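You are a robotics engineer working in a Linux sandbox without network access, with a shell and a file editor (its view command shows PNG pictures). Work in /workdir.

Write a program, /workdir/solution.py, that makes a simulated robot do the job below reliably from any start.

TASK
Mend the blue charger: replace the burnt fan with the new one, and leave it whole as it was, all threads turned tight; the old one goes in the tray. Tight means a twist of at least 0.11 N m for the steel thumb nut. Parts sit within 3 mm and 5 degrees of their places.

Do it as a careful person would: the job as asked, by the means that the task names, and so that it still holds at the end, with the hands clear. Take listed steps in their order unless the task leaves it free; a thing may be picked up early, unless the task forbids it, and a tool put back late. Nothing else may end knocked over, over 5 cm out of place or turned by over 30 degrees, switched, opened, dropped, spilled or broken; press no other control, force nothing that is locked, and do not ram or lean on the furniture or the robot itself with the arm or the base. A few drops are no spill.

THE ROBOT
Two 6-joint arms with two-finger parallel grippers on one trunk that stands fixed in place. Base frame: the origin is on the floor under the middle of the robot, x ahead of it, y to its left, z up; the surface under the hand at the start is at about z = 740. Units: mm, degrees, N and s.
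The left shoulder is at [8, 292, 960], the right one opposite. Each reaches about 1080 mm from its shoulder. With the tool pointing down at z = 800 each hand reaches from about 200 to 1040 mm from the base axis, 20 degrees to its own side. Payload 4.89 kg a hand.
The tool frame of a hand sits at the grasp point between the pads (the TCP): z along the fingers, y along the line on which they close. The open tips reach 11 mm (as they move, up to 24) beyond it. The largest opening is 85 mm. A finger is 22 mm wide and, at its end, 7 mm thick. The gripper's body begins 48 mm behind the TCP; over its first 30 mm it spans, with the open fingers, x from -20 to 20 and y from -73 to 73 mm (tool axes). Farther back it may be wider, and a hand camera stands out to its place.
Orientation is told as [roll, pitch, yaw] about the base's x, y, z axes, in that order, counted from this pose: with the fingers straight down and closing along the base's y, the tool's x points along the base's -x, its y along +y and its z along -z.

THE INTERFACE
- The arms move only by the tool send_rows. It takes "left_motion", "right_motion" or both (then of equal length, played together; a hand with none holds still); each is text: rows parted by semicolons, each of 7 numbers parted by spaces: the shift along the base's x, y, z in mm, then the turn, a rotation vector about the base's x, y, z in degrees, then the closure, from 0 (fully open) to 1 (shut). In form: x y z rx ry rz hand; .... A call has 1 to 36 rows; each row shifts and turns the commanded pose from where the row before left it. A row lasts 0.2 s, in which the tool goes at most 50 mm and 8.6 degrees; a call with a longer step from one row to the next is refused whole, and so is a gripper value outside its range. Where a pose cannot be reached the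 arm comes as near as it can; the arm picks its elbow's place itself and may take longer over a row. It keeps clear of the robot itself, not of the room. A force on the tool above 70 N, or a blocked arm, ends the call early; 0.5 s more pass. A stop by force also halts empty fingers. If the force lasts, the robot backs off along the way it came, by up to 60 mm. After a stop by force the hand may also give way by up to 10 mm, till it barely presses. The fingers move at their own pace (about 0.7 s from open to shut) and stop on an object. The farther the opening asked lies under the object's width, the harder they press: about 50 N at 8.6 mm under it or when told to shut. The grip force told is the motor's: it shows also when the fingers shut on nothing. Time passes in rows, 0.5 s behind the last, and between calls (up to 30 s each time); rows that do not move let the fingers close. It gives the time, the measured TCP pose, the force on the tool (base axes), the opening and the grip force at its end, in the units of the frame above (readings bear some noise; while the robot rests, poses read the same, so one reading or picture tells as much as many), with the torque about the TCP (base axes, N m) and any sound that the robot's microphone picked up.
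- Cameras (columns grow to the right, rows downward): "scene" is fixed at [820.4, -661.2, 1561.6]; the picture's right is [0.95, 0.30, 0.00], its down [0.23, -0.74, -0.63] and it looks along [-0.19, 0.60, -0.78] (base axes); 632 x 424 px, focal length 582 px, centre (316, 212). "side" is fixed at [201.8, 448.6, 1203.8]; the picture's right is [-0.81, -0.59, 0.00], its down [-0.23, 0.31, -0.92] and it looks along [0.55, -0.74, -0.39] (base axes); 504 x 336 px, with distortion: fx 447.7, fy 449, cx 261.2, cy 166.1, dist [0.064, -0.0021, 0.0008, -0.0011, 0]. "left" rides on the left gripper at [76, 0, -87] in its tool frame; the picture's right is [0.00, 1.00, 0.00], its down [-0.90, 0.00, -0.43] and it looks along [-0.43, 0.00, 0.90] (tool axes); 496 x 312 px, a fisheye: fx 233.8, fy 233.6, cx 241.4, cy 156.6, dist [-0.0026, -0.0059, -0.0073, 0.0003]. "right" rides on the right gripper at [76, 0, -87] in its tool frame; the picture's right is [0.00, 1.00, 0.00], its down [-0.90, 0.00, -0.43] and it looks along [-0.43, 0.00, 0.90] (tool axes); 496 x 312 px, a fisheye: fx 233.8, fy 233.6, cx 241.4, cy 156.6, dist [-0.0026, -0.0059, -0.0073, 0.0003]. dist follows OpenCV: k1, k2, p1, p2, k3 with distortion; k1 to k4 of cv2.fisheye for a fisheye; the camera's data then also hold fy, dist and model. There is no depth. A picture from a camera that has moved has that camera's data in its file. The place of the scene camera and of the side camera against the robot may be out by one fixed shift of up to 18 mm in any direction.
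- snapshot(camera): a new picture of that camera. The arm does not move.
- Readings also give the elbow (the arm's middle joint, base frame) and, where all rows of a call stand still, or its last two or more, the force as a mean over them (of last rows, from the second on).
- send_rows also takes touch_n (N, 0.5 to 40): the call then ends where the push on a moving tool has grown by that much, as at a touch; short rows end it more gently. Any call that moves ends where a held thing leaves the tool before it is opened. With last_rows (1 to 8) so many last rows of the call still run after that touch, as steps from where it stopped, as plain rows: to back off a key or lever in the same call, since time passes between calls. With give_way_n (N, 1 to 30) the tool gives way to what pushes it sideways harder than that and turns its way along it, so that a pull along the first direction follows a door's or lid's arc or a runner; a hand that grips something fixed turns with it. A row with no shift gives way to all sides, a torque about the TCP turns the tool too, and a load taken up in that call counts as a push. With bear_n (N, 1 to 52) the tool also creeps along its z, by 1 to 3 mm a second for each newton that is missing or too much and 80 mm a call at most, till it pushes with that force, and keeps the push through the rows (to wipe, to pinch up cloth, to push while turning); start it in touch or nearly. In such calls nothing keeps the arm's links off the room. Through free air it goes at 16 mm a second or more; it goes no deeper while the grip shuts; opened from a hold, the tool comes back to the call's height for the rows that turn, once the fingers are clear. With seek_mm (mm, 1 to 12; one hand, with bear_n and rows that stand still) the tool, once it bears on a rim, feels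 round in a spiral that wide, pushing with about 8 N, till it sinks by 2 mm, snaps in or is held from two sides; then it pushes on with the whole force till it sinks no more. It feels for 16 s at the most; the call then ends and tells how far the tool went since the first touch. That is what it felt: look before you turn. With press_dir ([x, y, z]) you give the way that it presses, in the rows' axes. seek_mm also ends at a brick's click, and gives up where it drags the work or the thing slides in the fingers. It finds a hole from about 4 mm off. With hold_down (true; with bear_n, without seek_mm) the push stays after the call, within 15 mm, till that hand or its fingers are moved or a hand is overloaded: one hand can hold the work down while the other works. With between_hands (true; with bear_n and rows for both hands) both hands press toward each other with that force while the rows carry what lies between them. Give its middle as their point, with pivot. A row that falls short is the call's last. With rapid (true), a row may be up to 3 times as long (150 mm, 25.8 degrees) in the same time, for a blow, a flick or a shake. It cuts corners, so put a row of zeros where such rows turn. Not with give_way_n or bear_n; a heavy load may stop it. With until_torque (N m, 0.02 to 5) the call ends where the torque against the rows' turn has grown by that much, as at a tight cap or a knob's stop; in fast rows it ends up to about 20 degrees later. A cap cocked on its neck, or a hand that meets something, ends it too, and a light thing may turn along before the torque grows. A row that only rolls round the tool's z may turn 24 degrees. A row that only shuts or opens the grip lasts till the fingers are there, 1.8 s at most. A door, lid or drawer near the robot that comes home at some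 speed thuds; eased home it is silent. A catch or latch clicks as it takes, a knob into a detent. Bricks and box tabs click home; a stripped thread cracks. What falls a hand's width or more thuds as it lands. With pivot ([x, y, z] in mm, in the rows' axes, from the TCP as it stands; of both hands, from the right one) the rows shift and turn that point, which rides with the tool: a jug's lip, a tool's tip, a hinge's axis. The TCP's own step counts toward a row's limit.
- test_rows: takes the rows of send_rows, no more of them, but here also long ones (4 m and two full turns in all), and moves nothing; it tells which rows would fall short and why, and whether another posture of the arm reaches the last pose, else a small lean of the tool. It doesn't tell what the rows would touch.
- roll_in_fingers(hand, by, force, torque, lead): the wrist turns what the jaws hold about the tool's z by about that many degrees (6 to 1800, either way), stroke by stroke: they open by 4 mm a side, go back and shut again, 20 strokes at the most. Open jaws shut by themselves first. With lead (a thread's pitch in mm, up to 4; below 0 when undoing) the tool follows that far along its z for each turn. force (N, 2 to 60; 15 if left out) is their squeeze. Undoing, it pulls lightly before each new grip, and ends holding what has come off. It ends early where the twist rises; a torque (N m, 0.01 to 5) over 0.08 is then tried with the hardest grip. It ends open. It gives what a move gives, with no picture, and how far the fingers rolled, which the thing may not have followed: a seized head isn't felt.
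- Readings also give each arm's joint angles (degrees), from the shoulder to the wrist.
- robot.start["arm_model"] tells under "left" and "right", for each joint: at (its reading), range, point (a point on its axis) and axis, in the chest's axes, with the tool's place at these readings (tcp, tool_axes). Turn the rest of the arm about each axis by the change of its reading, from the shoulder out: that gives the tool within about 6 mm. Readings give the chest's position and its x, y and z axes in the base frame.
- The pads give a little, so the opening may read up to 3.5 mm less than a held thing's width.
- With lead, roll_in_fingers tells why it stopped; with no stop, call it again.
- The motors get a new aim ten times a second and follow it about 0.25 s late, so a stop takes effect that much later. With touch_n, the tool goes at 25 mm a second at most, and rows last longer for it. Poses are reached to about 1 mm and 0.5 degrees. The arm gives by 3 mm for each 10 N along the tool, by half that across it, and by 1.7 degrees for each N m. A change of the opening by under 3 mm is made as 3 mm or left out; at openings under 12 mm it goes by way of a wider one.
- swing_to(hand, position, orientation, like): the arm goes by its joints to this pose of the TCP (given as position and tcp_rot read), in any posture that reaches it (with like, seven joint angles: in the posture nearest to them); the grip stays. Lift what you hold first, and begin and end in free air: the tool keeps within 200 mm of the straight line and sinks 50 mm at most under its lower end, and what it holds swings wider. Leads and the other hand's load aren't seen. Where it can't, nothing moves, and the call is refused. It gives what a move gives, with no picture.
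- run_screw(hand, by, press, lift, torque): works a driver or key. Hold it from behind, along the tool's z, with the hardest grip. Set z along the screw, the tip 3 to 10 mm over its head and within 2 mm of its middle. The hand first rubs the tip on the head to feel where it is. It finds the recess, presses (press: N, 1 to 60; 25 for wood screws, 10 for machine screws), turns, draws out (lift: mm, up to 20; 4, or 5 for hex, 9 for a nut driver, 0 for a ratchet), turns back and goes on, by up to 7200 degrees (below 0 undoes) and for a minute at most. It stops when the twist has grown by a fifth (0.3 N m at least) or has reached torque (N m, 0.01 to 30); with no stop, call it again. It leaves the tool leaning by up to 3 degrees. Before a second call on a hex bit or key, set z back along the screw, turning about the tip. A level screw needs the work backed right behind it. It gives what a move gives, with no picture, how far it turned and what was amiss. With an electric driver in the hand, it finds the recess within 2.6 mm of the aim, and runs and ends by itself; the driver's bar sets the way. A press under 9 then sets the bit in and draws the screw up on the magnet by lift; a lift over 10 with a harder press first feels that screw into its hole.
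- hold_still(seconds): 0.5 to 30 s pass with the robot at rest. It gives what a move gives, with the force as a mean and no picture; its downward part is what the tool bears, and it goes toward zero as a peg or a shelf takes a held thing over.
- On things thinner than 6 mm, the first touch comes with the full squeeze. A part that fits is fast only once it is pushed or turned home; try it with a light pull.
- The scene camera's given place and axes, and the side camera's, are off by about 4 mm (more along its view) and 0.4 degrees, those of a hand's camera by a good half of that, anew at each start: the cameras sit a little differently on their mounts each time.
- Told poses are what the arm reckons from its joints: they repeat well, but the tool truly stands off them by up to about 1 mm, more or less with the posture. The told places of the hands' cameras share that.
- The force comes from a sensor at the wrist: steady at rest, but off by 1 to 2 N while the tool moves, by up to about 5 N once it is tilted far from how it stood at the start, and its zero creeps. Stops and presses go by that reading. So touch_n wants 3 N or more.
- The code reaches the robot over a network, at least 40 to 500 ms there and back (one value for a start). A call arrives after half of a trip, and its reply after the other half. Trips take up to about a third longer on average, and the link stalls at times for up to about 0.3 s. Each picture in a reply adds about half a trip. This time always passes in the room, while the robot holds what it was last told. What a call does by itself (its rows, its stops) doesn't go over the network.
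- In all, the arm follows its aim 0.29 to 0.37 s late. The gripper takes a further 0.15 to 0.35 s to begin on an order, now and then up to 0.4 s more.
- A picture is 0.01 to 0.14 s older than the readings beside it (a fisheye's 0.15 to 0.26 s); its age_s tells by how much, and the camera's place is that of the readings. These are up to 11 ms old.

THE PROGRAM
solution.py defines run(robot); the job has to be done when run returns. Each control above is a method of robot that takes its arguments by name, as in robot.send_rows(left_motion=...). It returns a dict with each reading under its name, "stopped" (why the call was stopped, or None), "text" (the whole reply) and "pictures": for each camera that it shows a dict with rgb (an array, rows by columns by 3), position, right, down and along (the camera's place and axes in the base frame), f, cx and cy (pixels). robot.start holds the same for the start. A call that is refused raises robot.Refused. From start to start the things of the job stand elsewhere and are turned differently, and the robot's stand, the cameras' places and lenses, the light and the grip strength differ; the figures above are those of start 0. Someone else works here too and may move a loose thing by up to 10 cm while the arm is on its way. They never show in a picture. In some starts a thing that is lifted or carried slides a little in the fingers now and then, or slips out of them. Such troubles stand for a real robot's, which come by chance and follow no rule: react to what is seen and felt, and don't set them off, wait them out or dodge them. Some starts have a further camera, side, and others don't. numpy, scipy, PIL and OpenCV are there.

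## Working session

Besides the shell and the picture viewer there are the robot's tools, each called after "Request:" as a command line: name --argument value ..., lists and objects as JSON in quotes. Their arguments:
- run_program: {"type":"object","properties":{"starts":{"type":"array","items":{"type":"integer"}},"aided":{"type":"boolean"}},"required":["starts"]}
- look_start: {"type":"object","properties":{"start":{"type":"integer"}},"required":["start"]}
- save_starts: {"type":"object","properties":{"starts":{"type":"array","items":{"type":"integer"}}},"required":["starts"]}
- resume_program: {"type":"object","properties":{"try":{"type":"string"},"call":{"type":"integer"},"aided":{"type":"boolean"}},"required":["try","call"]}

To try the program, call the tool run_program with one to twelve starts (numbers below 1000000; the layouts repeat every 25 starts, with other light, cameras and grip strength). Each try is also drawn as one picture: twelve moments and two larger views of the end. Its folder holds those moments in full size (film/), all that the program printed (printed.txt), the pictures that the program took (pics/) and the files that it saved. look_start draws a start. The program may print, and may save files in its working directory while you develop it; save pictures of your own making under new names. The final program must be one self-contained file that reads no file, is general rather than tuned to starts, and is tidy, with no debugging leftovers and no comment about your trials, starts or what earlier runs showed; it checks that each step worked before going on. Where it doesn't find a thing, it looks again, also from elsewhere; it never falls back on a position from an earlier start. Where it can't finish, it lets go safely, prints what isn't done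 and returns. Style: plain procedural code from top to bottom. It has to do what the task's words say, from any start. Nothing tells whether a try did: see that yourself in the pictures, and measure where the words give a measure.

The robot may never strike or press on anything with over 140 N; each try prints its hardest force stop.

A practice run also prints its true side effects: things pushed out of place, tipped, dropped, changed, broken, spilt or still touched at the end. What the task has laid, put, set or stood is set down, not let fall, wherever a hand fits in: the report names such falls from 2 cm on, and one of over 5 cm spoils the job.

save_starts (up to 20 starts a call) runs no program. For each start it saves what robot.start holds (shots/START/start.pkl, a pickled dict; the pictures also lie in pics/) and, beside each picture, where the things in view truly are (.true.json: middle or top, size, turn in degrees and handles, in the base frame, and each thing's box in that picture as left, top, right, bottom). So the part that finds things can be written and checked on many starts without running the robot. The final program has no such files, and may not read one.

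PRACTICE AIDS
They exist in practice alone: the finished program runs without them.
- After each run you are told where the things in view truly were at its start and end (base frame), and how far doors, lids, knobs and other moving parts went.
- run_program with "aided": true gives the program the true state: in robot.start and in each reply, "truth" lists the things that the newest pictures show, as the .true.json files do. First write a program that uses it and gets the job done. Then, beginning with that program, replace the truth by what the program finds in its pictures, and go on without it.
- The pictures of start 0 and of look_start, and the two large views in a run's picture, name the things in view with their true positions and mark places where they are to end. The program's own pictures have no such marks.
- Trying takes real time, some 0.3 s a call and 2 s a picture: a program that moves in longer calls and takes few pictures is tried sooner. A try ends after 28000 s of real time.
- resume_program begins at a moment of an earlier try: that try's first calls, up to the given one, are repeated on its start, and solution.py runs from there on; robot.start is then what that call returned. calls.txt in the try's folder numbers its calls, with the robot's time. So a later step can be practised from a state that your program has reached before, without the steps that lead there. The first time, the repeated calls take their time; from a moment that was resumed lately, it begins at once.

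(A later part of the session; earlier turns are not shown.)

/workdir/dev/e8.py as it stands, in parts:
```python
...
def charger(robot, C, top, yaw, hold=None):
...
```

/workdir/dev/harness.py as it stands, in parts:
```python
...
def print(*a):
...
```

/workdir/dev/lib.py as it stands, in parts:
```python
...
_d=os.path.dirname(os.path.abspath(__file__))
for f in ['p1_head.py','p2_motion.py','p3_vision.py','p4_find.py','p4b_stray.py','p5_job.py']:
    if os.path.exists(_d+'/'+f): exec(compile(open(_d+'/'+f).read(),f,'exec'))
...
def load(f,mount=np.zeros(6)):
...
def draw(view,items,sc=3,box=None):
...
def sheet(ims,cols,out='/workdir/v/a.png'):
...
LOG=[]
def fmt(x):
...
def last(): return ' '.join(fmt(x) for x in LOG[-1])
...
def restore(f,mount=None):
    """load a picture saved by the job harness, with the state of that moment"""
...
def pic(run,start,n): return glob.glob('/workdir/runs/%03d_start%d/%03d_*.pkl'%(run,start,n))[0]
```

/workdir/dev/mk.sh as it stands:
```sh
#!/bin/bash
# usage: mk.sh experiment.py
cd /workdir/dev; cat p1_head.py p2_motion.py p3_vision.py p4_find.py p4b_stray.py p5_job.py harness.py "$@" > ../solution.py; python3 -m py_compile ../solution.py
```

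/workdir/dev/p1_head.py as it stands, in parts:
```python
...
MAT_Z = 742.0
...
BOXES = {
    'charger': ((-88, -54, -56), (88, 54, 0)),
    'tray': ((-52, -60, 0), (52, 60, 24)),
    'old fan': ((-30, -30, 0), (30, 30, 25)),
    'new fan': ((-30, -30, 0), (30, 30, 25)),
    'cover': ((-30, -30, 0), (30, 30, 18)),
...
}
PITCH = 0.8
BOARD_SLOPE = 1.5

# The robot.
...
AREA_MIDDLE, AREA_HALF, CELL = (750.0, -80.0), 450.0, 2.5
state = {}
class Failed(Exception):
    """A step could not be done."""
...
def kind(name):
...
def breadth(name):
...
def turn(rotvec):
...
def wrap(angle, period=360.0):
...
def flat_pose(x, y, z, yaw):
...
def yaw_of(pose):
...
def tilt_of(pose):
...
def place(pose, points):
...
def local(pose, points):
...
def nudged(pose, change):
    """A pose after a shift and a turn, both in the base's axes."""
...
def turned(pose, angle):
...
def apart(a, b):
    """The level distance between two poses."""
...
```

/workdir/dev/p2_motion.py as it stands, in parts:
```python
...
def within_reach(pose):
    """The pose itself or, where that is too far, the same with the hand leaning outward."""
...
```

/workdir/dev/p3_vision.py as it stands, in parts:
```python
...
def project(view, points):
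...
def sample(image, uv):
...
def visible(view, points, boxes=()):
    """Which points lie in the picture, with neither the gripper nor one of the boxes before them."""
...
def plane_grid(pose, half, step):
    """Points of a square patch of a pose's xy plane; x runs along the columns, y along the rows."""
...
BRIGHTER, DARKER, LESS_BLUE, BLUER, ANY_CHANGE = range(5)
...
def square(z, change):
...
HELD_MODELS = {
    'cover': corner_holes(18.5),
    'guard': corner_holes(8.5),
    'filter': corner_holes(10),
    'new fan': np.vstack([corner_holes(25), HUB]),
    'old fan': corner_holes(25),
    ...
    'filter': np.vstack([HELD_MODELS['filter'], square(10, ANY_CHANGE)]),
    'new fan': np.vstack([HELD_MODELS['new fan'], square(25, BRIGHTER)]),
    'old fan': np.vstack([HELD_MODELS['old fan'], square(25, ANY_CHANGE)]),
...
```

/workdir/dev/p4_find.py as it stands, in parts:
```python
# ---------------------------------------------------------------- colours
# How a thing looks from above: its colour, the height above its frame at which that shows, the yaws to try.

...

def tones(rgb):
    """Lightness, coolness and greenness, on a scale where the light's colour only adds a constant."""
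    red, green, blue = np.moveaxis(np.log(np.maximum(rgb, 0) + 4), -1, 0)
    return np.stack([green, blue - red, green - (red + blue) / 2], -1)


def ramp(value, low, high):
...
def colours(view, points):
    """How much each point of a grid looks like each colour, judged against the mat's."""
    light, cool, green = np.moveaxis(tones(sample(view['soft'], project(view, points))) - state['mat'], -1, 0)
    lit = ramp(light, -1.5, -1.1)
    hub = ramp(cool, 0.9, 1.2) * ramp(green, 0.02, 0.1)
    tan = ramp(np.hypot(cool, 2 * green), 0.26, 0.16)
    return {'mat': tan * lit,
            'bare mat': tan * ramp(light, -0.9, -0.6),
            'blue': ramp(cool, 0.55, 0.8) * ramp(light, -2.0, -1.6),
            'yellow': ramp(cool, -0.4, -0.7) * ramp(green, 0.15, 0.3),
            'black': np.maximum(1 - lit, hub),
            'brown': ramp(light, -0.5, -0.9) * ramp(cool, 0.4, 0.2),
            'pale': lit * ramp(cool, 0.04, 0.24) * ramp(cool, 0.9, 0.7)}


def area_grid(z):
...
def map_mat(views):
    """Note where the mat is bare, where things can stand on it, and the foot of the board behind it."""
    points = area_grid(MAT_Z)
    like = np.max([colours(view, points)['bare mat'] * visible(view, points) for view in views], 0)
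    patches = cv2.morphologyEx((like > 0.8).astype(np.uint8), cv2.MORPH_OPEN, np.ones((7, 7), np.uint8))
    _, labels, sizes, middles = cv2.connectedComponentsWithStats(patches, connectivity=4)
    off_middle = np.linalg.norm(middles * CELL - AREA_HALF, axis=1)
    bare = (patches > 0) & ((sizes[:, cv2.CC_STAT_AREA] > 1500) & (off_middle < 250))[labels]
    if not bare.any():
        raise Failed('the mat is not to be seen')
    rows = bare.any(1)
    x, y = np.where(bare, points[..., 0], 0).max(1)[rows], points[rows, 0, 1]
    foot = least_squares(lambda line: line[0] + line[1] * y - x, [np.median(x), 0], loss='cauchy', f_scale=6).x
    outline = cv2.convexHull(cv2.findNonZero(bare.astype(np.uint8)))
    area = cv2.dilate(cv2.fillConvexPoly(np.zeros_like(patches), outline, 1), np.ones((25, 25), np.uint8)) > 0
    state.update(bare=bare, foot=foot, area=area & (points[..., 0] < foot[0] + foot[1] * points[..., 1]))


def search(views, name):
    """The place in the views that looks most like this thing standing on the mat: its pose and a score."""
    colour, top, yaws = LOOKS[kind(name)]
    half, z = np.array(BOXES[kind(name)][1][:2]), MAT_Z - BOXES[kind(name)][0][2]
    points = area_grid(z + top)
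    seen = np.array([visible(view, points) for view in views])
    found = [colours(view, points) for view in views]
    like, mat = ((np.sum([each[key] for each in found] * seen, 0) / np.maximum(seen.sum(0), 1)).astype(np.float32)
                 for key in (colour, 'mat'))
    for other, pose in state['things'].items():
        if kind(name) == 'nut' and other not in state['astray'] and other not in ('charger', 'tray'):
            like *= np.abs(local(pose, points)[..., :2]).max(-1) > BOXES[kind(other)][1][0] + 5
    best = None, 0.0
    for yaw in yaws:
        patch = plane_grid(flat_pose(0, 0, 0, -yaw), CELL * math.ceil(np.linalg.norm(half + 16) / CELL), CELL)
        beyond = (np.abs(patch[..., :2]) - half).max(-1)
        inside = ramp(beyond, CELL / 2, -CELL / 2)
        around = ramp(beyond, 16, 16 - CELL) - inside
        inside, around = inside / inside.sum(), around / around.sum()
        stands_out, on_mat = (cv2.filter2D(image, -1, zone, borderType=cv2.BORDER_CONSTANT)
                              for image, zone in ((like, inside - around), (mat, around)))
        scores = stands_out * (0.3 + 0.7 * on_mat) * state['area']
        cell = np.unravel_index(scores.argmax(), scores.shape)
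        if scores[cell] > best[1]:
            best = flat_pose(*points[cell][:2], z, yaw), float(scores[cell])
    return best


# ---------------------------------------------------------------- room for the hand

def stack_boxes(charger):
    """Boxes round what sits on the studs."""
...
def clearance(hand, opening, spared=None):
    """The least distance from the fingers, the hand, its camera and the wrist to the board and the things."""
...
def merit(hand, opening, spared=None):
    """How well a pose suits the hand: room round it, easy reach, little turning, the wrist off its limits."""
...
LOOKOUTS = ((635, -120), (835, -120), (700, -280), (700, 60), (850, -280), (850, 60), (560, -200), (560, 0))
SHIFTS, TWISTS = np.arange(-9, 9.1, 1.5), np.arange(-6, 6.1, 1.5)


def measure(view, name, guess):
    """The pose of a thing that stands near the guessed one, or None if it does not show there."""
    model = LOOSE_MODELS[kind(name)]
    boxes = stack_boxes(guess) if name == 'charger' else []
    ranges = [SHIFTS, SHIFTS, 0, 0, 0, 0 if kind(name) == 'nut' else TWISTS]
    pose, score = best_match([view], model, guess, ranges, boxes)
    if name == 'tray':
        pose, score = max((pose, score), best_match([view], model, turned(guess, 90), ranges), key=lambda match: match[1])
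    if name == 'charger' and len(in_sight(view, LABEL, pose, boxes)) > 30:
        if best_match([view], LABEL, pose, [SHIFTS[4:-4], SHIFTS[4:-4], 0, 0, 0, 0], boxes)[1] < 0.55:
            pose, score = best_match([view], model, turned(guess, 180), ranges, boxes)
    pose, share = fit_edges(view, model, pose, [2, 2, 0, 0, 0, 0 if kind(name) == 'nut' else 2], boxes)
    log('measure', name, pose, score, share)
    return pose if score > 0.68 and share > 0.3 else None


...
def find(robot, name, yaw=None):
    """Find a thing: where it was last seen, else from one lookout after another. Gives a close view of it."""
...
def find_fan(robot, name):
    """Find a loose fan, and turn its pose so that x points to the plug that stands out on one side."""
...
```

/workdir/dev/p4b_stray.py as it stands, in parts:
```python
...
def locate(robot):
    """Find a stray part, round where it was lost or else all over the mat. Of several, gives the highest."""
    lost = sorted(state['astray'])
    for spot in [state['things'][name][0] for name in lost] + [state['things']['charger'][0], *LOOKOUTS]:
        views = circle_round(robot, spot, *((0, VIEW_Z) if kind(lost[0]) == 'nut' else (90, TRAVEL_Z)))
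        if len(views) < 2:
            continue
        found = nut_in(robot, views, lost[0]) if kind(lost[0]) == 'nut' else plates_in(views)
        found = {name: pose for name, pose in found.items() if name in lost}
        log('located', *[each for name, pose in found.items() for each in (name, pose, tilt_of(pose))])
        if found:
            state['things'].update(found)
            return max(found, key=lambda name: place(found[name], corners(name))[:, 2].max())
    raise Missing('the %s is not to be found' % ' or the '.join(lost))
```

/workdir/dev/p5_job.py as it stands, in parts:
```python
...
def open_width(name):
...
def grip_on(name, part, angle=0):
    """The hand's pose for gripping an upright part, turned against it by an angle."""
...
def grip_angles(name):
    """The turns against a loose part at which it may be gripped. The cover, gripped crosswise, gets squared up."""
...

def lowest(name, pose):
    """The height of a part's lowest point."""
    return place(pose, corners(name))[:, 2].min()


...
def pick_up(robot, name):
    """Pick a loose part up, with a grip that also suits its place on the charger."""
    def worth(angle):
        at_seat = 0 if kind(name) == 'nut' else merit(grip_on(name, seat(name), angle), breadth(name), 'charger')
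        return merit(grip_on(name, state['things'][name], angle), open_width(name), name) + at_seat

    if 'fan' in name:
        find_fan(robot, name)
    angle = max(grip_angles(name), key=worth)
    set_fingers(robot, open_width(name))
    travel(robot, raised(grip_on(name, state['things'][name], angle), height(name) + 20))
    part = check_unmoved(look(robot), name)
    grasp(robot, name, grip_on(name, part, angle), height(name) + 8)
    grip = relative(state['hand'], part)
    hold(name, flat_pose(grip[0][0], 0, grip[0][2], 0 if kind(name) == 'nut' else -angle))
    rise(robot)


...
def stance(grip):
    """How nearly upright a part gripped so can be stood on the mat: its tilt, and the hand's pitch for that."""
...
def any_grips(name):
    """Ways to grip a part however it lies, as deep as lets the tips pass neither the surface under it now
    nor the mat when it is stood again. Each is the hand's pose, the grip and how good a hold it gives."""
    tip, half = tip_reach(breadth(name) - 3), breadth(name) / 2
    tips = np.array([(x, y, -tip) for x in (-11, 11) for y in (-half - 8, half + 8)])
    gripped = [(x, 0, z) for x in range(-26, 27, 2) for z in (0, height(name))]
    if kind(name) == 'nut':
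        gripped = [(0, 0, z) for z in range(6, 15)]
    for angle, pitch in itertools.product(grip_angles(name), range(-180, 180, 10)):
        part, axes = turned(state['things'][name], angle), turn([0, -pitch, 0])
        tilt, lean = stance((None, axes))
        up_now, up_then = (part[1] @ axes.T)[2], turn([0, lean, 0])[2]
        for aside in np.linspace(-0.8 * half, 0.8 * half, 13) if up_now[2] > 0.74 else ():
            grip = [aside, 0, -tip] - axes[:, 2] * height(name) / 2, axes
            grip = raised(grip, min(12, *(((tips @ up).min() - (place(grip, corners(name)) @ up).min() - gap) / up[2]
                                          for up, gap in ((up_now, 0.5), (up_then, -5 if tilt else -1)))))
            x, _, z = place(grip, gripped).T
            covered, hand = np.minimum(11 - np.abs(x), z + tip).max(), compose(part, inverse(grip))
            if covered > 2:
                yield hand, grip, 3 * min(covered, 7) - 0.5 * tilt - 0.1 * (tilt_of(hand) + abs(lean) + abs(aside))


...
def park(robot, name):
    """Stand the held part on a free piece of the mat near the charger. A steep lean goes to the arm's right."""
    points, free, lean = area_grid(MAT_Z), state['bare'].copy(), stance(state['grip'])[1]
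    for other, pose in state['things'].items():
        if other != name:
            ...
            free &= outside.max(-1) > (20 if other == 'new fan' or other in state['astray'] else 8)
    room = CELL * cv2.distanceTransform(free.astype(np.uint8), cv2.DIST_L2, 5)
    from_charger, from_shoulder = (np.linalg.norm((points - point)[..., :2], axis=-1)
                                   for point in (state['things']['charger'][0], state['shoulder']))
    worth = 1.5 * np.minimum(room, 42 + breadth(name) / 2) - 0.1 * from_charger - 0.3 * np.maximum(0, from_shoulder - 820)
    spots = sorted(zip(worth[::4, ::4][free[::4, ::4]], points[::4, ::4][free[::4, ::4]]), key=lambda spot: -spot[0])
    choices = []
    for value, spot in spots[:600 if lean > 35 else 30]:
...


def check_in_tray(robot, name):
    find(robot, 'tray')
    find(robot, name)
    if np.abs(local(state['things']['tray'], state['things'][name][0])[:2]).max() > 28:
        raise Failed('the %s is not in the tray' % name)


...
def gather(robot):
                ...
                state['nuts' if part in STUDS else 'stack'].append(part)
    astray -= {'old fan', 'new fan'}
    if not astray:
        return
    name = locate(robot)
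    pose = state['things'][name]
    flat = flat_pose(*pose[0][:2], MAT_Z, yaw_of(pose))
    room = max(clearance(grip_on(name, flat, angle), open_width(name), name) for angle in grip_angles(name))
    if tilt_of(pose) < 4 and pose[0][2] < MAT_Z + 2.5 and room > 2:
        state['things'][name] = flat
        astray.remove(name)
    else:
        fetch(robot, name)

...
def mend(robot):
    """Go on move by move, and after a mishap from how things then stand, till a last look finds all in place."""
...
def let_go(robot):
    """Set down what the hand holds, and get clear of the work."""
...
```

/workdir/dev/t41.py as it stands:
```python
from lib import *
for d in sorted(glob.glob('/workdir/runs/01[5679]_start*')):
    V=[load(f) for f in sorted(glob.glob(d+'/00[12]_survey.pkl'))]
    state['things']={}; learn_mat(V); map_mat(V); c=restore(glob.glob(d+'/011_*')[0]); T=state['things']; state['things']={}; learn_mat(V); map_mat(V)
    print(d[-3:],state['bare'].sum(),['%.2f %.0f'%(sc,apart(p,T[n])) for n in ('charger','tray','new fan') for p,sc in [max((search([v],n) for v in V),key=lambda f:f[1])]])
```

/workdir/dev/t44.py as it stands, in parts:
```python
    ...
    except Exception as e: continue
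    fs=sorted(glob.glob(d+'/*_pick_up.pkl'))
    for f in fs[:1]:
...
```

```bash
cd /workdir/dev; python3 - <<'E'
def rep(f,a,b):
    s=open(f).read(); assert s.count(a)==1,(f,a,s.count(a)); open(f,'w').write(s.replace(a,b))
rep('p3_vision.py',"np.vstack([HELD_MODELS['new fan'], square(25, BRIGHTER)])","np.vstack([HELD_MODELS['new fan'], square(25, ANY_CHANGE)])")
rep('p4_find.py',"""            'black': np.maximum(1 - lit, hub),
""","""            'hub': hub,
            'black': np.maximum(1 - lit, hub),
""")
rep('p4_find.py',"""    like, mat = ((np.sum([each[key] for each in found] * seen, 0) / np.maximum(seen.sum(0), 1)).astype(np.float32)
                 for key in (colour, 'mat'))
""","""    like, mat, hub = ((np.sum([each[key] for each in found] * seen, 0) / np.maximum(seen.sum(0), 1)).astype(np.float32)
                      for key in (colour, 'mat', 'hub'))
    likely = state['area'] * (0.2 + 0.8 * cv2.blur(hub, (7, 7)) if name == 'new fan' else 1)
""")
rep('p4_find.py',"scores = stands_out * (0.3 + 0.7 * on_mat) * state['area']","scores = stands_out * (0.3 + 0.7 * on_mat) * likely")
rep('p4_find.py',"""    outline = cv2.convexHull(cv2.findNonZero(bare.astype(np.uint8)))
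    area = cv2.dilate(cv2.fillConvexPoly(np.zeros_like(patches), outline, 1), np.ones((25, 25), np.uint8)) > 0
    state.update(bare=bare, foot=foot, area=area & (points[..., 0] < foot[0] + foot[1] * points[..., 1]))
""","""    whole = cv2.fillConvexPoly(np.zeros_like(patches), cv2.convexHull(cv2.findNonZero(bare.astype(np.uint8))), 1)
    area = (cv2.dilate(whole, np.ones((25, 25), np.uint8)) > 0) & (points[..., 0] < foot[0] + foot[1] * points[..., 1])
    state.update(bare=bare, foot=foot, area=area)
""")
rep('p5_job.py',"""    room = CELL * cv2.distanceTransform(free.astype(np.uint8), cv2.DIST_L2, 5)
""","""    room, inland = (CELL * cv2.distanceTransform(zone.astype(np.uint8), cv2.DIST_L2, 5) for zone in (free, state['area']))
""")
rep('p5_job.py',"""    worth = 1.5 * np.minimum(room, 42 + breadth(name) / 2) - 0.1 * from_charger - 0.3 * np.maximum(0, from_shoulder - 820)
""","""    worth = (1.5 * np.minimum(room, 42 + breadth(name) / 2) + 0.3 * np.minimum(inland, 130)
             - 0.1 * from_charger - 0.3 * np.maximum(0, from_shoulder - 820))
""")
rep('p5_job.py','''"""Stand the held part on a free piece of the mat near the charger. A steep lean goes to the arm's right."""''',
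'''"""Stand the held part on a free piece of the mat, well off its rim. A steep lean goes to the arm's right."""''')
rep('p5_job.py',"""def lowest(name, pose):""","""def room_to_grip(name, pose):
    return max(clearance(within_reach(grip_on(name, pose, angle)), open_width(name), name) for angle in grip_angles(name))


def lowest(name, pose):""")
rep('p5_job.py',"""        find_fan(robot, name)
    angle = max(grip_angles(name), key=worth)
""","""        find_fan(robot, name)
    if room_to_grip(name, state['things'][name]) < 0:
        raise Failed('there is no room to grip the %s' % name)
    angle = max(grip_angles(name), key=worth)
""")
rep('p5_job.py',"""    for angle, pitch in itertools.product(grip_angles(name), range(-180, 180, 10)):
        part, axes = turned(state['things'][name], angle), turn([0, -pitch, 0])
""","""    for angle, pitch in itertools.product(range(0, 360, 30 if kind(name) == 'nut' else 90), range(-180, 180, 10)):
        part, axes = turned(state['things'][name], angle), turn([0, -pitch, 0])
        under = PLUG_HEIGHT + 1 if 'fan' in name and angle % 180 else 0.5
""")
rep('p5_job.py',"((up_now, 0.5), (up_then","((up_now, under), (up_then")
rep('p5_job.py','''as deep as lets the tips pass neither the surface under it now
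    nor the mat when it is stood again. Each is the hand's pose, the grip and how good a hold it gives."""''',
'''as deep as lets the tips pass neither a plug, nor the surface under
    it now, nor the mat when it is stood again. Each is the hand's pose, the grip and how good a hold it gives."""''')
rep('p5_job.py',"""    astray -= {'old fan', 'new fan'}
    if not astray:
        return
    name = locate(robot)
    pose = state['things'][name]
    flat = flat_pose(*pose[0][:2], MAT_Z, yaw_of(pose))
    room = max(clearance(grip_on(name, flat, angle), open_width(name), name) for angle in grip_angles(name))
    if tilt_of(pose) < 4 and pose[0][2] < MAT_Z + 2.5 and room > 2:
""","""    if not astray:
        return
    name = locate(robot)
    pose = state['things'][name]
    flat = flat_pose(*pose[0][:2], MAT_Z, yaw_of(pose))
    if name == 'old fan' and is_in_tray(name):
        state['done'].append(name)
        astray.remove(name)
    elif tilt_of(pose) < 4 and pose[0][2] < MAT_Z + 2.5 and room_to_grip(name, flat) > 2:
""")
rep('p5_job.py',"""def check_in_tray(robot, name):
    find(robot, 'tray')
    find(robot, name)
    if np.abs(local(state['things']['tray'], state['things'][name][0])[:2]).max() > 28:
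""","""def is_in_tray(name):
    return np.abs(local(state['things']['tray'], state['things'][name][0])[:2]).max() < 28


def check_in_tray(robot, name):
    find(robot, 'tray')
    find(robot, name)
    if not is_in_tray(name):
""")
rep('p4b_stray.py',"""    lost = sorted(state['astray'])
""","""    lost = sorted(state['astray'])
    if 'fan' in lost[0]:
        find_fan(robot, lost[0])
        return lost[0]
""")
rep('p1_head.py',"PITCH = 0.8\n","PITCH = 0.8\nPLUG_HEIGHT = 12.0\n")
E
python3 t41.py | awk '{printf "%s %s %s | ", $1,$7,$8}'; echo
cat > t45.py <<'E'
from lib import *
for n in list(range(33,37))+[37,38,45,48,54,58,59,63]:
    v=restore(pic(34,307,n)); p,s=search([v],'new fan'); m=measure(v,'new fan',p); print(n,fmt(p),round(s,2),last())
name='new fan'; state['things'][name]=flat_pose(691.5,-132.4,742,104); state['astray']={name}
print(room_to_grip(name,state['things'][name]))
W=list(any_grips(name)); W.sort(key=lambda w:-(w[2]+merit(w[0],72,name)))
for w in W[:4]: print('     ',len(W),fmt(w[0]),'tilt %.0f'%tilt_of(w[0]),fmt(w[1]),stance(w[1]),'%.1f'%w[2],'room %.1f'%clearance(w[0],72,name))
# plug height, from oblique views of the fan
ims=[]
for r,s,n in [(34,302,31),(34,308,31),(34,310,31),(34,311,31),(34,312,31),(34,313,31)]:
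    v=restore(pic(r,s,n)); f=state['things']['new fan']; c=project(v,place(f,[30,0,10])).astype(int)
    im=draw(v,[],6); 
    for z,col in((4,(255,0,0)),(8,(0,255,0)),(12,(0,0,255))):
        for y in(-6,6):
            cv2.circle(im,tuple(((project(v,place(f,[39,y,z]))+0.5)*6).astype(int)),2,col,-1)
    im=np.pad(im,((300,300),(300,300),(0,0)))
    ims.append(im[c[1]*6+100:c[1]*6+500,c[0]*6+100:c[0]*6+500])
sheet(ims,3)
E
python3 t45.py
```

```text
100 '0.68 0'] | 105 '0.55 2'] | 124 '0.51 5'] | 101 '0.54 2'] | 113 '0.56 2'] | 115 '0.58 0'] | 130 '0.49 2'] | 149 '0.47 4'] | 109 '0.42 2'] | 126 '0.49 2'] | 138 '0.51 2'] | 140 '0.64 0'] | 155 '0.58 2'] | 174 '0.57 2'] | 201 '0.50 2'] | 202 '0.67 0'] | 203 '0.56 0'] | 204 '0.46 8'] | 206 '0.27 13'] | 207 '0.52 4'] | 208 '0.67 2'] | 210 '0.62 0'] | 211 '0.47 0'] | 212 '0.58 2'] | 214 '0.37 6'] | 216 '0.31 0'] | 
33 (692.5 -132.5 742.0 | 66.0) 0.17 measure new fan (693.4 -131.0 742.0 | 70.3) 0.54 0.39
34 (692.5 -132.5 742.0 | 6.0) 0.32 measure new fan (690.2 -132.6 742.0 | 13.9) 0.92 0.91
35 (695.0 -135.0 742.0 | 24.0) 0.21 measure new fan (690.8 -132.0 742.0 | 13.9) 0.66 0.76
36 (692.5 -132.5 742.0 | 66.0) 0.32 measure new fan (695.3 -132.0 742.0 | 61.9) 0.51 0.38
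37 (690.0 -132.5 742.0 | 12.0) 0.33 measure new fan (690.4 -132.6 742.0 | 13.8) 0.93 0.83
38 (690.0 -132.5 742.0 | 18.0) 0.42 measure new fan (690.7 -132.5 742.0 | 14.1) 0.91 0.93
45 (692.5 -132.5 742.0 | 18.0) 0.36 measure new fan (691.4 -132.4 742.0 | 13.9) 0.93 0.94
48 (692.5 -132.5 742.0 | 30.0) 0.18 measure new fan (692.4 -133.2 742.0 | 25.0) 0.58 0.55
54 (692.5 -132.5 742.0 | 18.0) 0.33 measure new fan (691.2 -132.5 742.0 | 14.0) 0.94 0.94
58 (690.0 -132.5 742.0 | 24.0) 0.38 measure new fan (690.8 -132.3 742.0 | 13.8) 0.65 0.81
59 (692.5 -132.5 742.0 | 18.0) 0.35 measure new fan (691.4 -132.5 742.0 | 13.9) 0.90 0.91
63 (697.5 -132.5 742.0 | 42.0) 0.11 measure new fan (691.3 -132.8 742.0 | 37.6) 0.46 0.52
-4.000334322462511
      456 (711.7 -127.4 776.5 | 14.0) tilt 20 (-7.7 0.0 -39.6 | 0.0) (0, 20.0) 15.8 room 25.0
      456 (715.8 -126.3 776.5 | 14.0) tilt 20 (-11.7 0.0 -41.0 | 0.0) (0, 20.0) 15.4 room 27.4
      456 (704.0 -129.3 776.9 | 14.0) tilt 30 (6.2 0.0 -36.7 | 0.0) (0, 30.0) 15.0 room 27.1
      456 (719.9 -125.3 776.5 | 14.0) tilt 20 (-15.7 0.0 -42.5 | 0.0) (0, 20.0) 15.0 room 30.2
```

View /workdir/v/a.png

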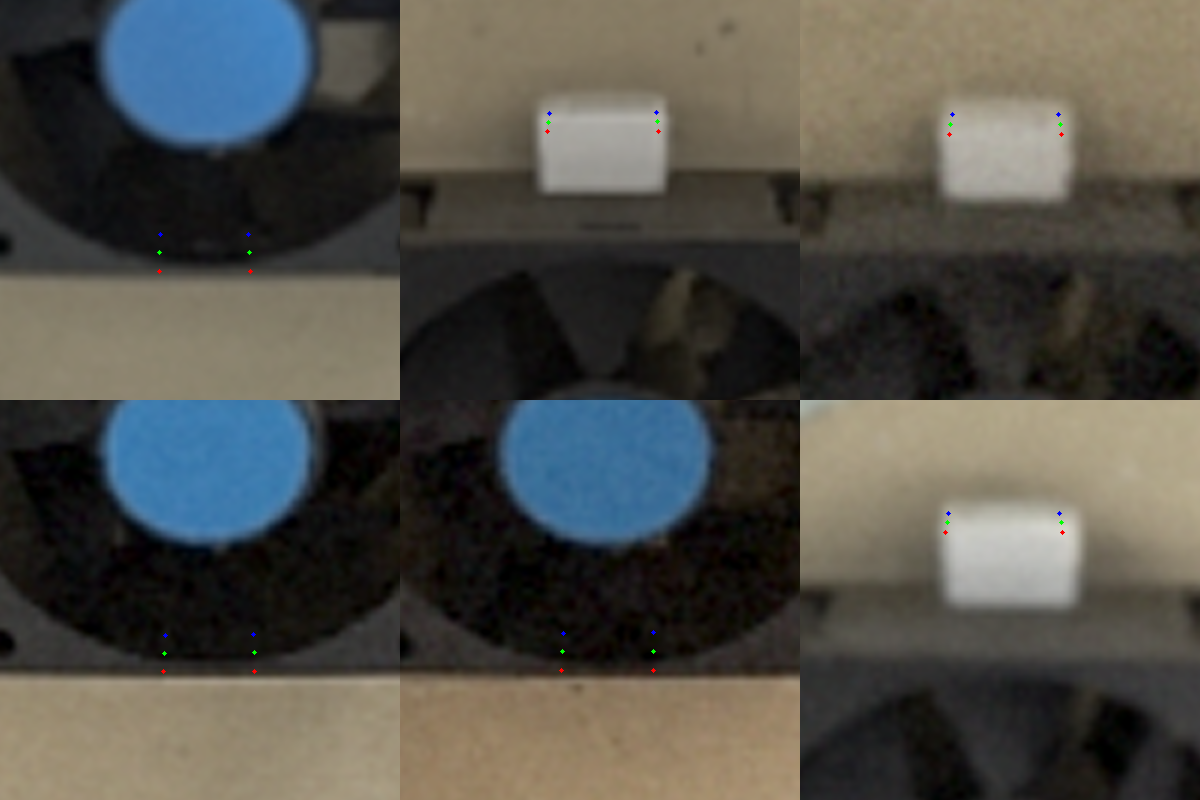

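```bash
cd /workdir/dev; python3 - <<'E'
def rep(f,a,b):
    s=open(f).read(); assert s.count(a)==1,(f,a,s.count(a)); open(f,'w').write(s.replace(a,b))
s=open('p4_find.py').read()
a=s.index("# How a thing looks from above"); b=s.index("def tones")
s=s[:a]+'''# How a thing looks from above: a patch of some colour on a ground of another, the patch's half sizes
# and its height in the thing's frame, and the yaws to try. The new fan is known by its hub.

LOOKS = {
    'charger': ('blue', 'mat', (88, 54), 0, range(0, 180, 5)),
    'tray': ('yellow', 'mat', (52, 60), 13, range(0, 180, 5)),
    'new fan': ('azure', 'black', (10, 10), 24, [0]),
    'old fan': ('brown', 'mat', (30, 30), 20, range(0, 90, 6)),
    'nut': ('pale', 'mat', (8, 8), 11, [0]),
}


'''+s[b:]
a=s.index("def search"); b=s.index("# ---------------------------------------------------------------- room for the hand")
s=s[:a]+'''def search(views, name):
    """The place in the views that looks most like this thing standing on the mat: its pose and a score."""
    colour, ground, half, top, yaws = LOOKS[kind(name)]
    z = MAT_Z - BOXES[kind(name)][0][2]
    points = area_grid(z + top)
    seen = np.array([visible(view, points) for view in views])
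    found = [colours(view, points) for view in views]
    like, like_ground = ((np.sum([each[key] for each in found] * seen, 0) / np.maximum(seen.sum(0), 1)).astype(np.float32)
                         for key in (colour, ground))
    for other, pose in state['things'].items():
        if kind(name) == 'nut' and other not in state['astray'] and other not in ('charger', 'tray'):
            like *= np.abs(local(pose, points)[..., :2]).max(-1) > BOXES[kind(other)][1][0] + 5
    best = None, 0.0
    for yaw in yaws:
        patch = plane_grid(flat_pose(0, 0, 0, -yaw), CELL * math.ceil(np.linalg.norm(np.add(half, 16)) / CELL), CELL)
        beyond = (np.abs(patch[..., :2]) - half).max(-1)
        inside = ramp(beyond, CELL / 2, -CELL / 2)
        around = ramp(beyond, 16, 16 - CELL) - inside
        inside, around = inside / inside.sum(), around / around.sum()
        stands_out, on_ground = (cv2.filter2D(image, -1, zone, borderType=cv2.BORDER_CONSTANT)
                                 for image, zone in ((like, inside - around), (like_ground, around)))
        scores = stands_out * (0.3 + 0.7 * on_ground) * state['area']
        cell = np.unravel_index(scores.argmax(), scores.shape)
        if scores[cell] > best[1]:
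            best = flat_pose(*points[cell][:2], z, yaw), float(scores[cell])
    return best


'''+s[b:]
open('p4_find.py','w').write(s)
rep('p4_find.py',"""    hub = ramp(cool, 0.9, 1.2) * ramp(green, 0.02, 0.1)
""","")
rep('p4_find.py',"""            'hub': hub,
            'black': np.maximum(1 - lit, hub),
""","""            'azure': ramp(cool, 0.9, 1.2) * ramp(green, 0.05, 0.13) * lit,
            'black': 1 - lit,
""")
rep('p4_find.py',"""SHIFTS, TWISTS = np.arange(-9, 9.1, 1.5), np.arange(-6, 6.1, 1.5)
""","""SHIFTS = np.arange(-9, 9.1, 1.5)
""")
rep('p4_find.py',"""    ranges = [SHIFTS, SHIFTS, 0, 0, 0, 0 if kind(name) == 'nut' else TWISTS]
""","""    twists = 0 if kind(name) == 'nut' else range(-45, 45, 3) if 'fan' in name else np.arange(-6, 6.1, 1.5)
    ranges = [SHIFTS, SHIFTS, 0, 0, 0, twists]
""")
rep('p1_head.py',"PLUG_HEIGHT = 12.0","PLUG_HEIGHT = 10.0")
E
python3 t41.py | awk '{printf "%s %s %s | ", $1,$7,$8}'; echo; time python3 t45.py | head -14
cat > t46.py <<'E'
from lib import *
# fans: measure on all close views, from a guess with any yaw
rng=np.random.default_rng(0)
for f in sorted(glob.glob('/workdir/runs/03[34]_start*/0[23][0189]_*.pkl')):
    v=restore(f)
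    if state['held']: continue
    name='old fan' if f.split('/')[-1].startswith('029') else 'new fan' if f.split('/')[-1][:3] in('030','031') else None
    if not name or name not in state['things']: continue
    g=state['things'][name]; a=measure(v,name,g); s0=LOG[-1][-2]; b=measure(v,name,nudged(g,np.r_[rng.uniform(-3,3,2),0,0,0,rng.uniform(-45,45)]))
    print(f[23:30],name[0],'%.2f'%s0, None if a is None or b is None else '%.1f,%.1f'%(apart(a,b),wrap(yaw_of(a)-yaw_of(b),90)),end=' | ')
E
python3 t46.py
```

```text
100 '0.54 0'] | 105 '0.46 0'] | 124 '0.48 2'] | 101 '0.50 2'] | 113 '0.42 2'] | 115 '0.46 2'] | 130 '0.51 4'] | 149 '0.41 4'] | 109 '0.58 2'] | 126 '0.44 2'] | 138 '0.45 2'] | 140 '0.57 0'] | 155 '0.57 0'] | 174 '0.55 2'] | 201 '0.45 2'] | 202 '0.51 0'] | 203 '0.46 0'] | 204 '0.43 8'] | 206 '0.10 13'] | 207 '0.43 4'] | 208 '0.50 4'] | 210 '0.64 0'] | 211 '0.26 2'] | 212 '0.53 2'] | 214 '0.44 6'] | 216 '0.09 0'] | 
33 (692.5 -132.5 742.0 | 0.0) 0.14 measure new fan (690.9 -132.1 742.0 | 14.0) 0.98 1.00
34 (690.0 -132.5 742.0 | 0.0) 0.62 measure new fan (690.2 -132.6 742.0 | 14.0) 0.92 0.91
35 (692.5 -132.5 742.0 | 0.0) 0.14 measure new fan (690.8 -132.0 742.0 | 13.7) 0.82 0.77
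36 (690.0 -132.5 742.0 | 0.0) 0.62 measure new fan (691.1 -132.3 742.0 | 13.9) 0.92 0.90
37 (690.0 -132.5 742.0 | 0.0) 0.21 measure new fan (690.4 -132.6 742.0 | 13.9) 0.90 0.83
38 (690.0 -132.5 742.0 | 0.0) 0.69 measure new fan (690.7 -132.5 742.0 | 14.1) 0.94 0.93
45 (692.5 -132.5 742.0 | 0.0) 0.66 measure new fan (691.5 -132.4 742.0 | 14.0) 0.96 0.94
48 (692.5 -132.5 742.0 | 0.0) 0.15 measure new fan (690.9 -132.8 742.0 | 13.8) 0.86 0.88
54 (690.0 -132.5 742.0 | 0.0) 0.63 measure new fan (691.2 -132.5 742.0 | 13.9) 0.91 0.93
58 (690.0 -132.5 742.0 | 0.0) 0.4 measure new fan (690.8 -132.3 742.0 | 13.7) 0.91 0.81
59 (692.5 -132.5 742.0 | 0.0) 0.65 measure new fan (691.4 -132.5 742.0 | 13.9) 0.90 0.91
63 (692.5 -132.5 742.0 | 0.0) 0.1 measure new fan (691.0 -133.0 742.0 | 13.9) 0.97 0.86
-4.000334322462511
      460 (715.1 -126.5 774.5 | 14.0) tilt 20 (-11.7 0.0 -38.9 | 0.0) (0, 20.0) 15.4 room 25.5
100/029 o 0.92 0.0,-0.0 | 100/030 n 0.91 0.0,-0.0 | 100/031 n 1.00 0.0,-0.0 | 203/029 o 0.89 0.0,-0.0 | 203/030 n 0.93 0.0,0.0 | 203/031 n 0.99 0.0,-0.0 | 206/029 o 0.88 0.0,-0.0 | 206/030 n 0.53 None | 206/031 n 0.87 0.0,-0.0 | 214/029 o 0.92 0.0,-0.0 | 214/030 n 0.88 0.0,-0.0 | 214/031 n 0.96 0.0,0.0 | 301/029 o 0.89 0.0,-0.0 | 301/030 n 0.91 0.0,-0.0 | 301/031 n 0.32 None | 302/029 o 0.92 0.0,0.0 | 302/030 n 0.89 0.0,0.0 | 302/031 n 1.00 0.0,0.0 | 304/029 o 0.91 0.0,0.0 | 304/030 n 0.89 0.0,-0.0 | 304/031 n 1.00 0.0,0.0 | 305/029 o 0.89 0.0,-0.0 | 305/030 n 0.98 0.0,-0.0 | 305/031 n 1.00 0.0,0.0 | 307/029 o 0.94 0.0,0.0 | 307/030 n 0.98 0.0,0.0 | 307/031 n 0.27 None | 308/029 o 0.92 0.0,0.0 | 308/030 n 0.94 0.0,0.0 | 308/031 n 1.00 0.0,0.0 | 309/029 o 0.96 0.0,0.0 | 309/030 n 0.93 0.0,0.0 | 309/031 n 1.00 0.0,-0.0 | 310/029 o 0.88 0.0,0.0 | 310/030 n 0.86 0.0,-0.0 | 310/031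 n 0.99 0.0,0.0 | 311/029 o 0.89 0.0,0.0 | 311/030 n 0.95 0.0,-0.0 | 311/031 n 1.00 0.0,-0.0 | 312/029 o 0.92 0.0,-0.0 | 312/030 n 0.88 0.0,-0.0 | 312/031 n 1.00 0.0,0.0 | 313/029 o 0.87 0.0,-0.0 | 313/030 n 0.93 0.0,-0.1 | 313/031 n 0.99 0.0,0.1 | 315/029 o 0.89 0.0,0.0 | 315/030 n 0.95 0.0,0.0 | 315/031 n 1.00 0.0,-0.0 | 
real	0m9.240s
user	0m8.569s
sys	0m1.185s
```

```bash
cd /workdir/dev; cat > t47.py <<'E'
from lib import *
def rep(tag,v,f):
    def tone(P): return np.median((tones(sample(v['soft'],project(v,P)))-state['mat']).reshape(-1,3),0)
    a=np.arange(24)*np.pi/12; R=lambda r:(f+np.stack([r*np.cos(a),r*np.sin(a),24+0*a],-1))[None]
    print(tag,tone(R(5)),tone(R(20)),end=' | ')
for n in (33,34,35,37,48,58,63):
    v=restore(pic(34,307,n)); rep(n,v,np.array([691,-132.4,742]))
print()
for d in sorted(glob.glob('/workdir/runs/0[13][349]_start*')):
    fs=sorted(glob.glob(d+'/*_pick_up.pkl'))
    if not fs: continue
    restore(fs[0]); 
    if 'new fan' not in state['things']: continue
    f=state['things']['new fan'][0]
    for k in (1,2):
        v=load(glob.glob(d+'/00%d_*'%k)[0])
        if visible(v,f[None])[0]: rep(d[-3:],v,f)
E
python3 t47.py | fold -w 220
```

```text
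33 [-0.03  1.49  0.08] [-2.1   0.26 -0.08] | 34 [-0.14  1.83  0.2 ] [-2.15  0.31 -0.1 ] | 35 [-0.12  1.54  0.09] [-2.07  0.42 -0.09] | 37 [-0.14  1.54  0.1 ] [-2.05  0.23 -0.08] | 48 [-0.14  1.54  0.09] [-2.15  0.2  -0.0
7] | 58 [-0.2   1.62  0.13] [-2.09  0.3  -0.08] | 63 [-0.18  1.58  0.11] [-2.01  0.28 -0.07] | 
202 [-0.36  1.36  0.04] [-2.26  0.28 -0.08] | 202 [-0.25  1.64  0.14] [-1.88  0.18 -0.06] | 203 [-0.25  1.4   0.06] [-2.13  0.29 -0.09] | 203 [-0.16  1.66  0.14] [-2.12  0.21 -0.08] | 204 [-0.13  1.42  0.08] [-1.84  0.43
 -0.08] | 204 [-0.14  1.58  0.14] [-2.11  0.38 -0.09] | 206 [-0.44  1.34  0.04] [-2.01  0.37 -0.07] | 206 [-0.1   1.47  0.07] [-1.92  0.2  -0.08] | 207 [-0.16  1.48  0.06] [-1.97  0.29 -0.09] | 207 [-0.18  1.66  0.13] [-
2.12  0.14 -0.05] | 208 [-0.26  1.55  0.12] [-1.85  0.22 -0.08] | 210 [-0.2   1.77  0.21] [-1.92  0.18 -0.06] | 211 [-0.05  1.38  0.08] [-1.98  0.39 -0.1 ] | 211 [-0.2   1.47  0.1 ] [-2.07  0.23 -0.08] | 212 [-0.13  1.6 
  0.17] [-1.94  0.24 -0.06] | 214 [-0.09  1.61  0.13] [-1.9   0.34 -0.08] | 214 [-0.11  1.25  0.01] [-2.03  0.38 -0.09] | 216 [-0.36  1.32  0.02] [-2.25  0.41 -0.06] | 216 [-0.25  1.5   0.07] [-2.03  0.19 -0.06] | 100 [-
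0.25  1.31  0.03] [-2.07  0.26 -0.06] | 100 [-0.27  1.67  0.14] [-2.01  0.15 -0.06] | 203 [-0.26  1.39  0.06] [-2.09  0.31 -0.09] | 203 [-0.16  1.65  0.14] [-2.01  0.22 -0.09] | 206 [-0.47  1.34  0.04] [-1.97  0.34 -0.06
] | 206 [-0.1   1.47  0.07] [-1.96  0.2  -0.07] | 214 [-0.09  1.57  0.11] [-1.8   0.35 -0.07] | 214 [-0.11  1.26  0.01] [-1.92  0.38 -0.09] | 301 [-0.11  1.7   0.16] [-2.14  0.26 -0.07] | 302 [-0.33  1.29  0.04] [-2.13  
0.27 -0.07] | 302 [-0.22  1.64  0.16] [-2.05  0.22 -0.07] | 304 [-0.2   1.37  0.09] [-1.9   0.52 -0.06] | 304 [-0.11  1.58  0.16] [-2.16  0.36 -0.08] | 305 [-0.26  1.55  0.11] [-2.01  0.24 -0.06] | 305 [-0.23  1.57  0.11
] [-2.16  0.24 -0.07] | 307 [-0.15  1.37  0.04] [-1.82  0.28 -0.08] | 307 [-0.21  1.63  0.13] [-2.11  0.2  -0.06] | 308 [-0.24  1.72  0.16] [-2.22  0.21 -0.07] | 309 [-0.14  1.73  0.19] [-2.01  0.23 -0.09] | 310 [-0.19  
1.72  0.16] [-2.06  0.25 -0.06] | 311 [-0.45  1.25  0.05] [-1.32  0.32 -0.03] | 311 [-0.27  1.37  0.07] [-2.15  0.18 -0.08] | 312 [-0.28  1.5   0.11] [-1.84  0.17 -0.07] | 313 [-0.18  1.41  0.08] [-1.84  0.42 -0.07] | 31
3 [-0.08  1.61  0.14] [-2.02  0.32 -0.1 ] | 315 [-0.33  1.48  0.07] [-2.25  0.19 -0.08] | 315 [-0.17  1.63  0.12] [-2.03  0.1  -0.04] | 
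```

```bash
cd /workdir/dev; cat > t48.py <<'E'
from lib import *
A=[]
for d in sorted(glob.glob('/workdir/runs/0[13][349]_start*')):
    restore(glob.glob(d+'/011_*')[0]); c=state['things']['charger']
    for k in (1,2,3,11):
        v=load(glob.glob(d+'/%03d_*'%k)[0]); P=place(c,[[(x,y,0) for x in(-70,70) for y in (-42,42)]])
        A+=list((tones(sample(v['soft'],project(v,P)))-state['mat'])[visible(v,P,stack_boxes(c))])
print(np.percentile(A,[1,10,50,90,99],axis=0))
E
python3 t48.py
```

```text
Traceback (most recent call last):
  File "/workdir/dev/t48.py", line 4, in <module>
    restore(glob.glob(d+'/011_*')[0]); c=state['things']['charger']
            ~~~~~~~~~~~~~~~~~~~~~^^^
IndexError: list index out of range
```

```bash
cd /workdir/dev; sed -i 's/0\[13\]\[349\]_start/03[34]_start/' t48.py; python3 t48.py
```

```text
[[-0.94  0.85 -0.16]
 [-0.84  1.03 -0.15]
 [-0.68  1.23 -0.12]
 [-0.38  1.32 -0.11]
 [-0.08  1.38 -0.09]]
```

```bash
cd /workdir/dev; sed -i "s/'azure': ramp(cool, 0.9, 1.2) \* ramp(green, 0.05, 0.13) \* lit,/'azure': ramp(cool, 0.85, 1.1) * ramp(green, -0.08, -0.02) * lit,/" p4_find.py; grep -n azure p4_find.py; python3 t41.py | awk '{printf "%s %s %s | ", $1,$7,$8}'; echo; python3 t45.py | head -12 | cut -c1-45
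cat > b_mend.py <<'E'
def body(robot, key):
    for k, v in dict(astray=set(), done=[], tried=[]).items(): state.setdefault(k, v)
    try:
        mend(robot)
        print('Done')
    except (Failed, Missing, robot.Refused) as trouble:
        print('Stopped', trouble)
    let_go(robot)
E
python3 mkres.py b_mend.py 34:307:33
```

```text
9:    'new fan': ('azure', 'black', (10, 10), 24, [0]),
34:            'azure': ramp(cool, 0.85, 1.1) * ramp(green, -0.08, -0.02) * lit,
100 '0.78 0'] | 105 '0.70 4'] | 124 '0.75 2'] | 101 '0.74 2'] | 113 '0.77 2'] | 115 '0.76 2'] | 130 '0.72 4'] | 149 '0.73 4'] | 109 '0.74 2'] | 126 '0.74 2'] | 138 '0.73 2'] | 140 '0.76 2'] | 155 '0.70 0'] | 174 '0.75 2'] | 201 '0.74 2'] | 202 '0.75 2'] | 203 '0.75 5'] | 204 '0.71 6'] | 206 '0.72 10'] | 207 '0.74 4'] | 208 '0.73 0'] | 210 '0.73 0'] | 211 '0.77 2'] | 212 '0.72 2'] | 214 '0.68 6'] | 216 '0.75 2'] | 
33 (692.5 -132.5 742.0 | 0.0) 0.72 measure ne
34 (690.0 -132.5 742.0 | 0.0) 0.76 measure ne
35 (692.5 -132.5 742.0 | 0.0) 0.63 measure ne
36 (690.0 -132.5 742.0 | 0.0) 0.76 measure ne
37 (690.0 -132.5 742.0 | 0.0) 0.74 measure ne
38 (690.0 -132.5 742.0 | 0.0) 0.78 measure ne
45 (692.5 -132.5 742.0 | 0.0) 0.8 measure new
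48 (692.5 -132.5 742.0 | 0.0) 0.6 measure new
54 (690.0 -132.5 742.0 | 0.0) 0.77 measure ne
58 (690.0 -132.5 742.0 | 0.0) 0.79 measure ne
59 (692.5 -132.5 742.0 | 0.0) 0.78 measure ne
63 (695.0 -132.5 742.0 | 0.0) 0.33 measure ne
34:307:33 -> try 034_start307 call 180
```

```bash
cd /workdir/dev; python3 - <<'E'
from lib import *
for r,s,n in [(19,201,21),(19,206,44),(17,109,55),(19,214,23),(19,203,55)]:
    d=pickle.load(open(pic(r,s,n),'rb')); st=d['state']
    print(r,s,n,pic(r,s,n).split('/')[-1],'held',st['held'],'stack',st['stack'],'nuts',st['nuts'],{k:fmt(v) for k,v in st['things'].items()},'w',st['width'],fmt(st['hand']),[k for k in st if k not in('held','stack','nuts','things')])
E
```

```text
19 201 21 021_confirm.pkl held None stack ['old fan', 'filter', 'guard'] nuts [] {'charger': '(657.2 -104.4 798.0 | -97.3)', 'tray': '(662.5 85.0 742.0 | 90.0)', 'new fan': '(592.5 -270.0 742.0 | 54.0)', 'nut 1': '(547.8 -89.9 742.0 | 0.3)', 'nut 2': '(767.2 -117.8 742.0 | 179.6)'} w 72.8 (668.1 -18.8 915.0 | 82.8) ['opening', 'mount', 'shoulder', 'hand', 'width', 'wrist', 'aim', 'mat', 'foot', 'grip']
19 206 44 044_confirm.pkl held None stack ['new fan', 'filter'] nuts [] {'charger': '(723.0 -79.4 798.0 | -124.4)', 'tray': '(809.1 90.3 742.0 | 90.0)', 'nut 1': '(806.9 -155.7 742.0 | 150.1)', 'nut 2': '(660.2 27.4 742.0 | -30.0)', 'guard': '(772.9 -242.5 742.0 | -105.2)', 'old fan': '(810.3 94.9 746.0 | -90.1)'} w 72.0 (771.0 -8.6 914.8 | 55.6) ['opening', 'mount', 'shoulder', 'hand', 'width', 'wrist', 'aim', 'mat', 'foot', 'grip']
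17 109 55 055_confirm.pkl held None stack ['new fan', 'filter', 'guard'] nuts [] {'charger': '(819.3 -28.3 798.0 | -44.8)', 'tray': '(618.5 41.0 742.0 | 169.5)', 'nut 1': '(737.2 -97.0 742.0 | 45.0)', 'nut 2': '(785.1 -150.5 742.0 | 59.9)', 'old fan': '(613.4 41.5 746.0 | -10.9)'} w 72.3 (844.8 -53.8 914.7 | -44.9) ['opening', 'mount', 'shoulder', 'hand', 'width', 'wrist', 'aim', 'mat', 'foot', 'grip']
19 214 23 023_confirm.pkl held None stack ['old fan', 'filter'] nuts [] {'charger': '(680.0 -177.6 798.0 | -107.3)', 'tray': '(710.0 37.5 742.0 | 90.0)', 'new fan': '(660.0 -332.5 742.0 | 30.0)', 'nut 1': '(787.3 -209.9 742.0 | 120.0)', 'nut 2': '(572.1 -145.3 742.0 | -14.8)', 'guard': '(595.0 -65.0 742.0 | 84.0)'} w 72.8 (646.1 -69.7 914.9 | -6.1) ['opening', 'mount', 'shoulder', 'hand', 'width', 'wrist', 'aim', 'mat', 'foot', 'grip']
19 203 55 055_confirm.pkl held None stack ['new fan', 'filter', 'guard'] nuts [] {'charger': '(736.9 -36.6 798.0 | -62.9)', 'tray': '(808.7 139.9 742.0 | 90.0)', 'nut 1': '(647.5 -222.5 742.0 | 0.0)', 'nut 2': '(669.9 97.4 742.0 | -45.1)', 'old fan': '(805.9 143.4 746.0 | -89.9)'} w 35.7 (647.6 -170.9 914.4 | 90.4) ['opening', 'mount', 'shoulder', 'hand', 'width', 'wrist', 'aim', 'mat', 'foot', 'grip']
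```

```bash
cd /workdir/dev; cat > b_old.py <<'E'
def body(robot, key):
    for k, v in dict(astray=set(), done=[], tried=[]).items(): state.setdefault(k, v)
    here = flat_pose(*state['things']['charger'][0][:2], MAT_Z, 0)
    if key == '19:201:21': state.update(stack=['old fan'], astray={'guard', 'filter'}); state['things'].update(guard=here, filter=here)
    if key == '19:206:44': state.update(stack=['new fan'], astray={'filter'}, done=['old fan']); state['things'].update(filter=here)
    if key == '17:109:55': state.update(stack=['new fan'], astray={'guard', 'filter'}, done=['old fan']); state['things'].update(guard=here, filter=here)
    if key == '19:214:23': state.update(stack=['old fan'], astray={'guard', 'filter'}); state['things'].update(guard=here, filter=here)
    if key == '19:203:55': state.update(astray={'nut 1'}, done=['old fan'])
    try:
        mend(robot)
        print('Done')
    except (Failed, Missing, robot.Refused) as trouble:
        print('Stopped', trouble)
    let_go(robot)
E
python3 mkres.py b_old.py 34:307:33 19:201:21 19:206:44 17:109:55 19:214:23 19:203:55
```

```text
34:307:33 -> try 034_start307 call 180
19:201:21 -> try 019_start201 call 131
19:206:44 -> try 019_start206 call 248
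17:109:55 -> try 017_start109 call 304
19:214:23 -> try 019_start214 call 144
19:203:55 -> try 019_start203 call 289
```

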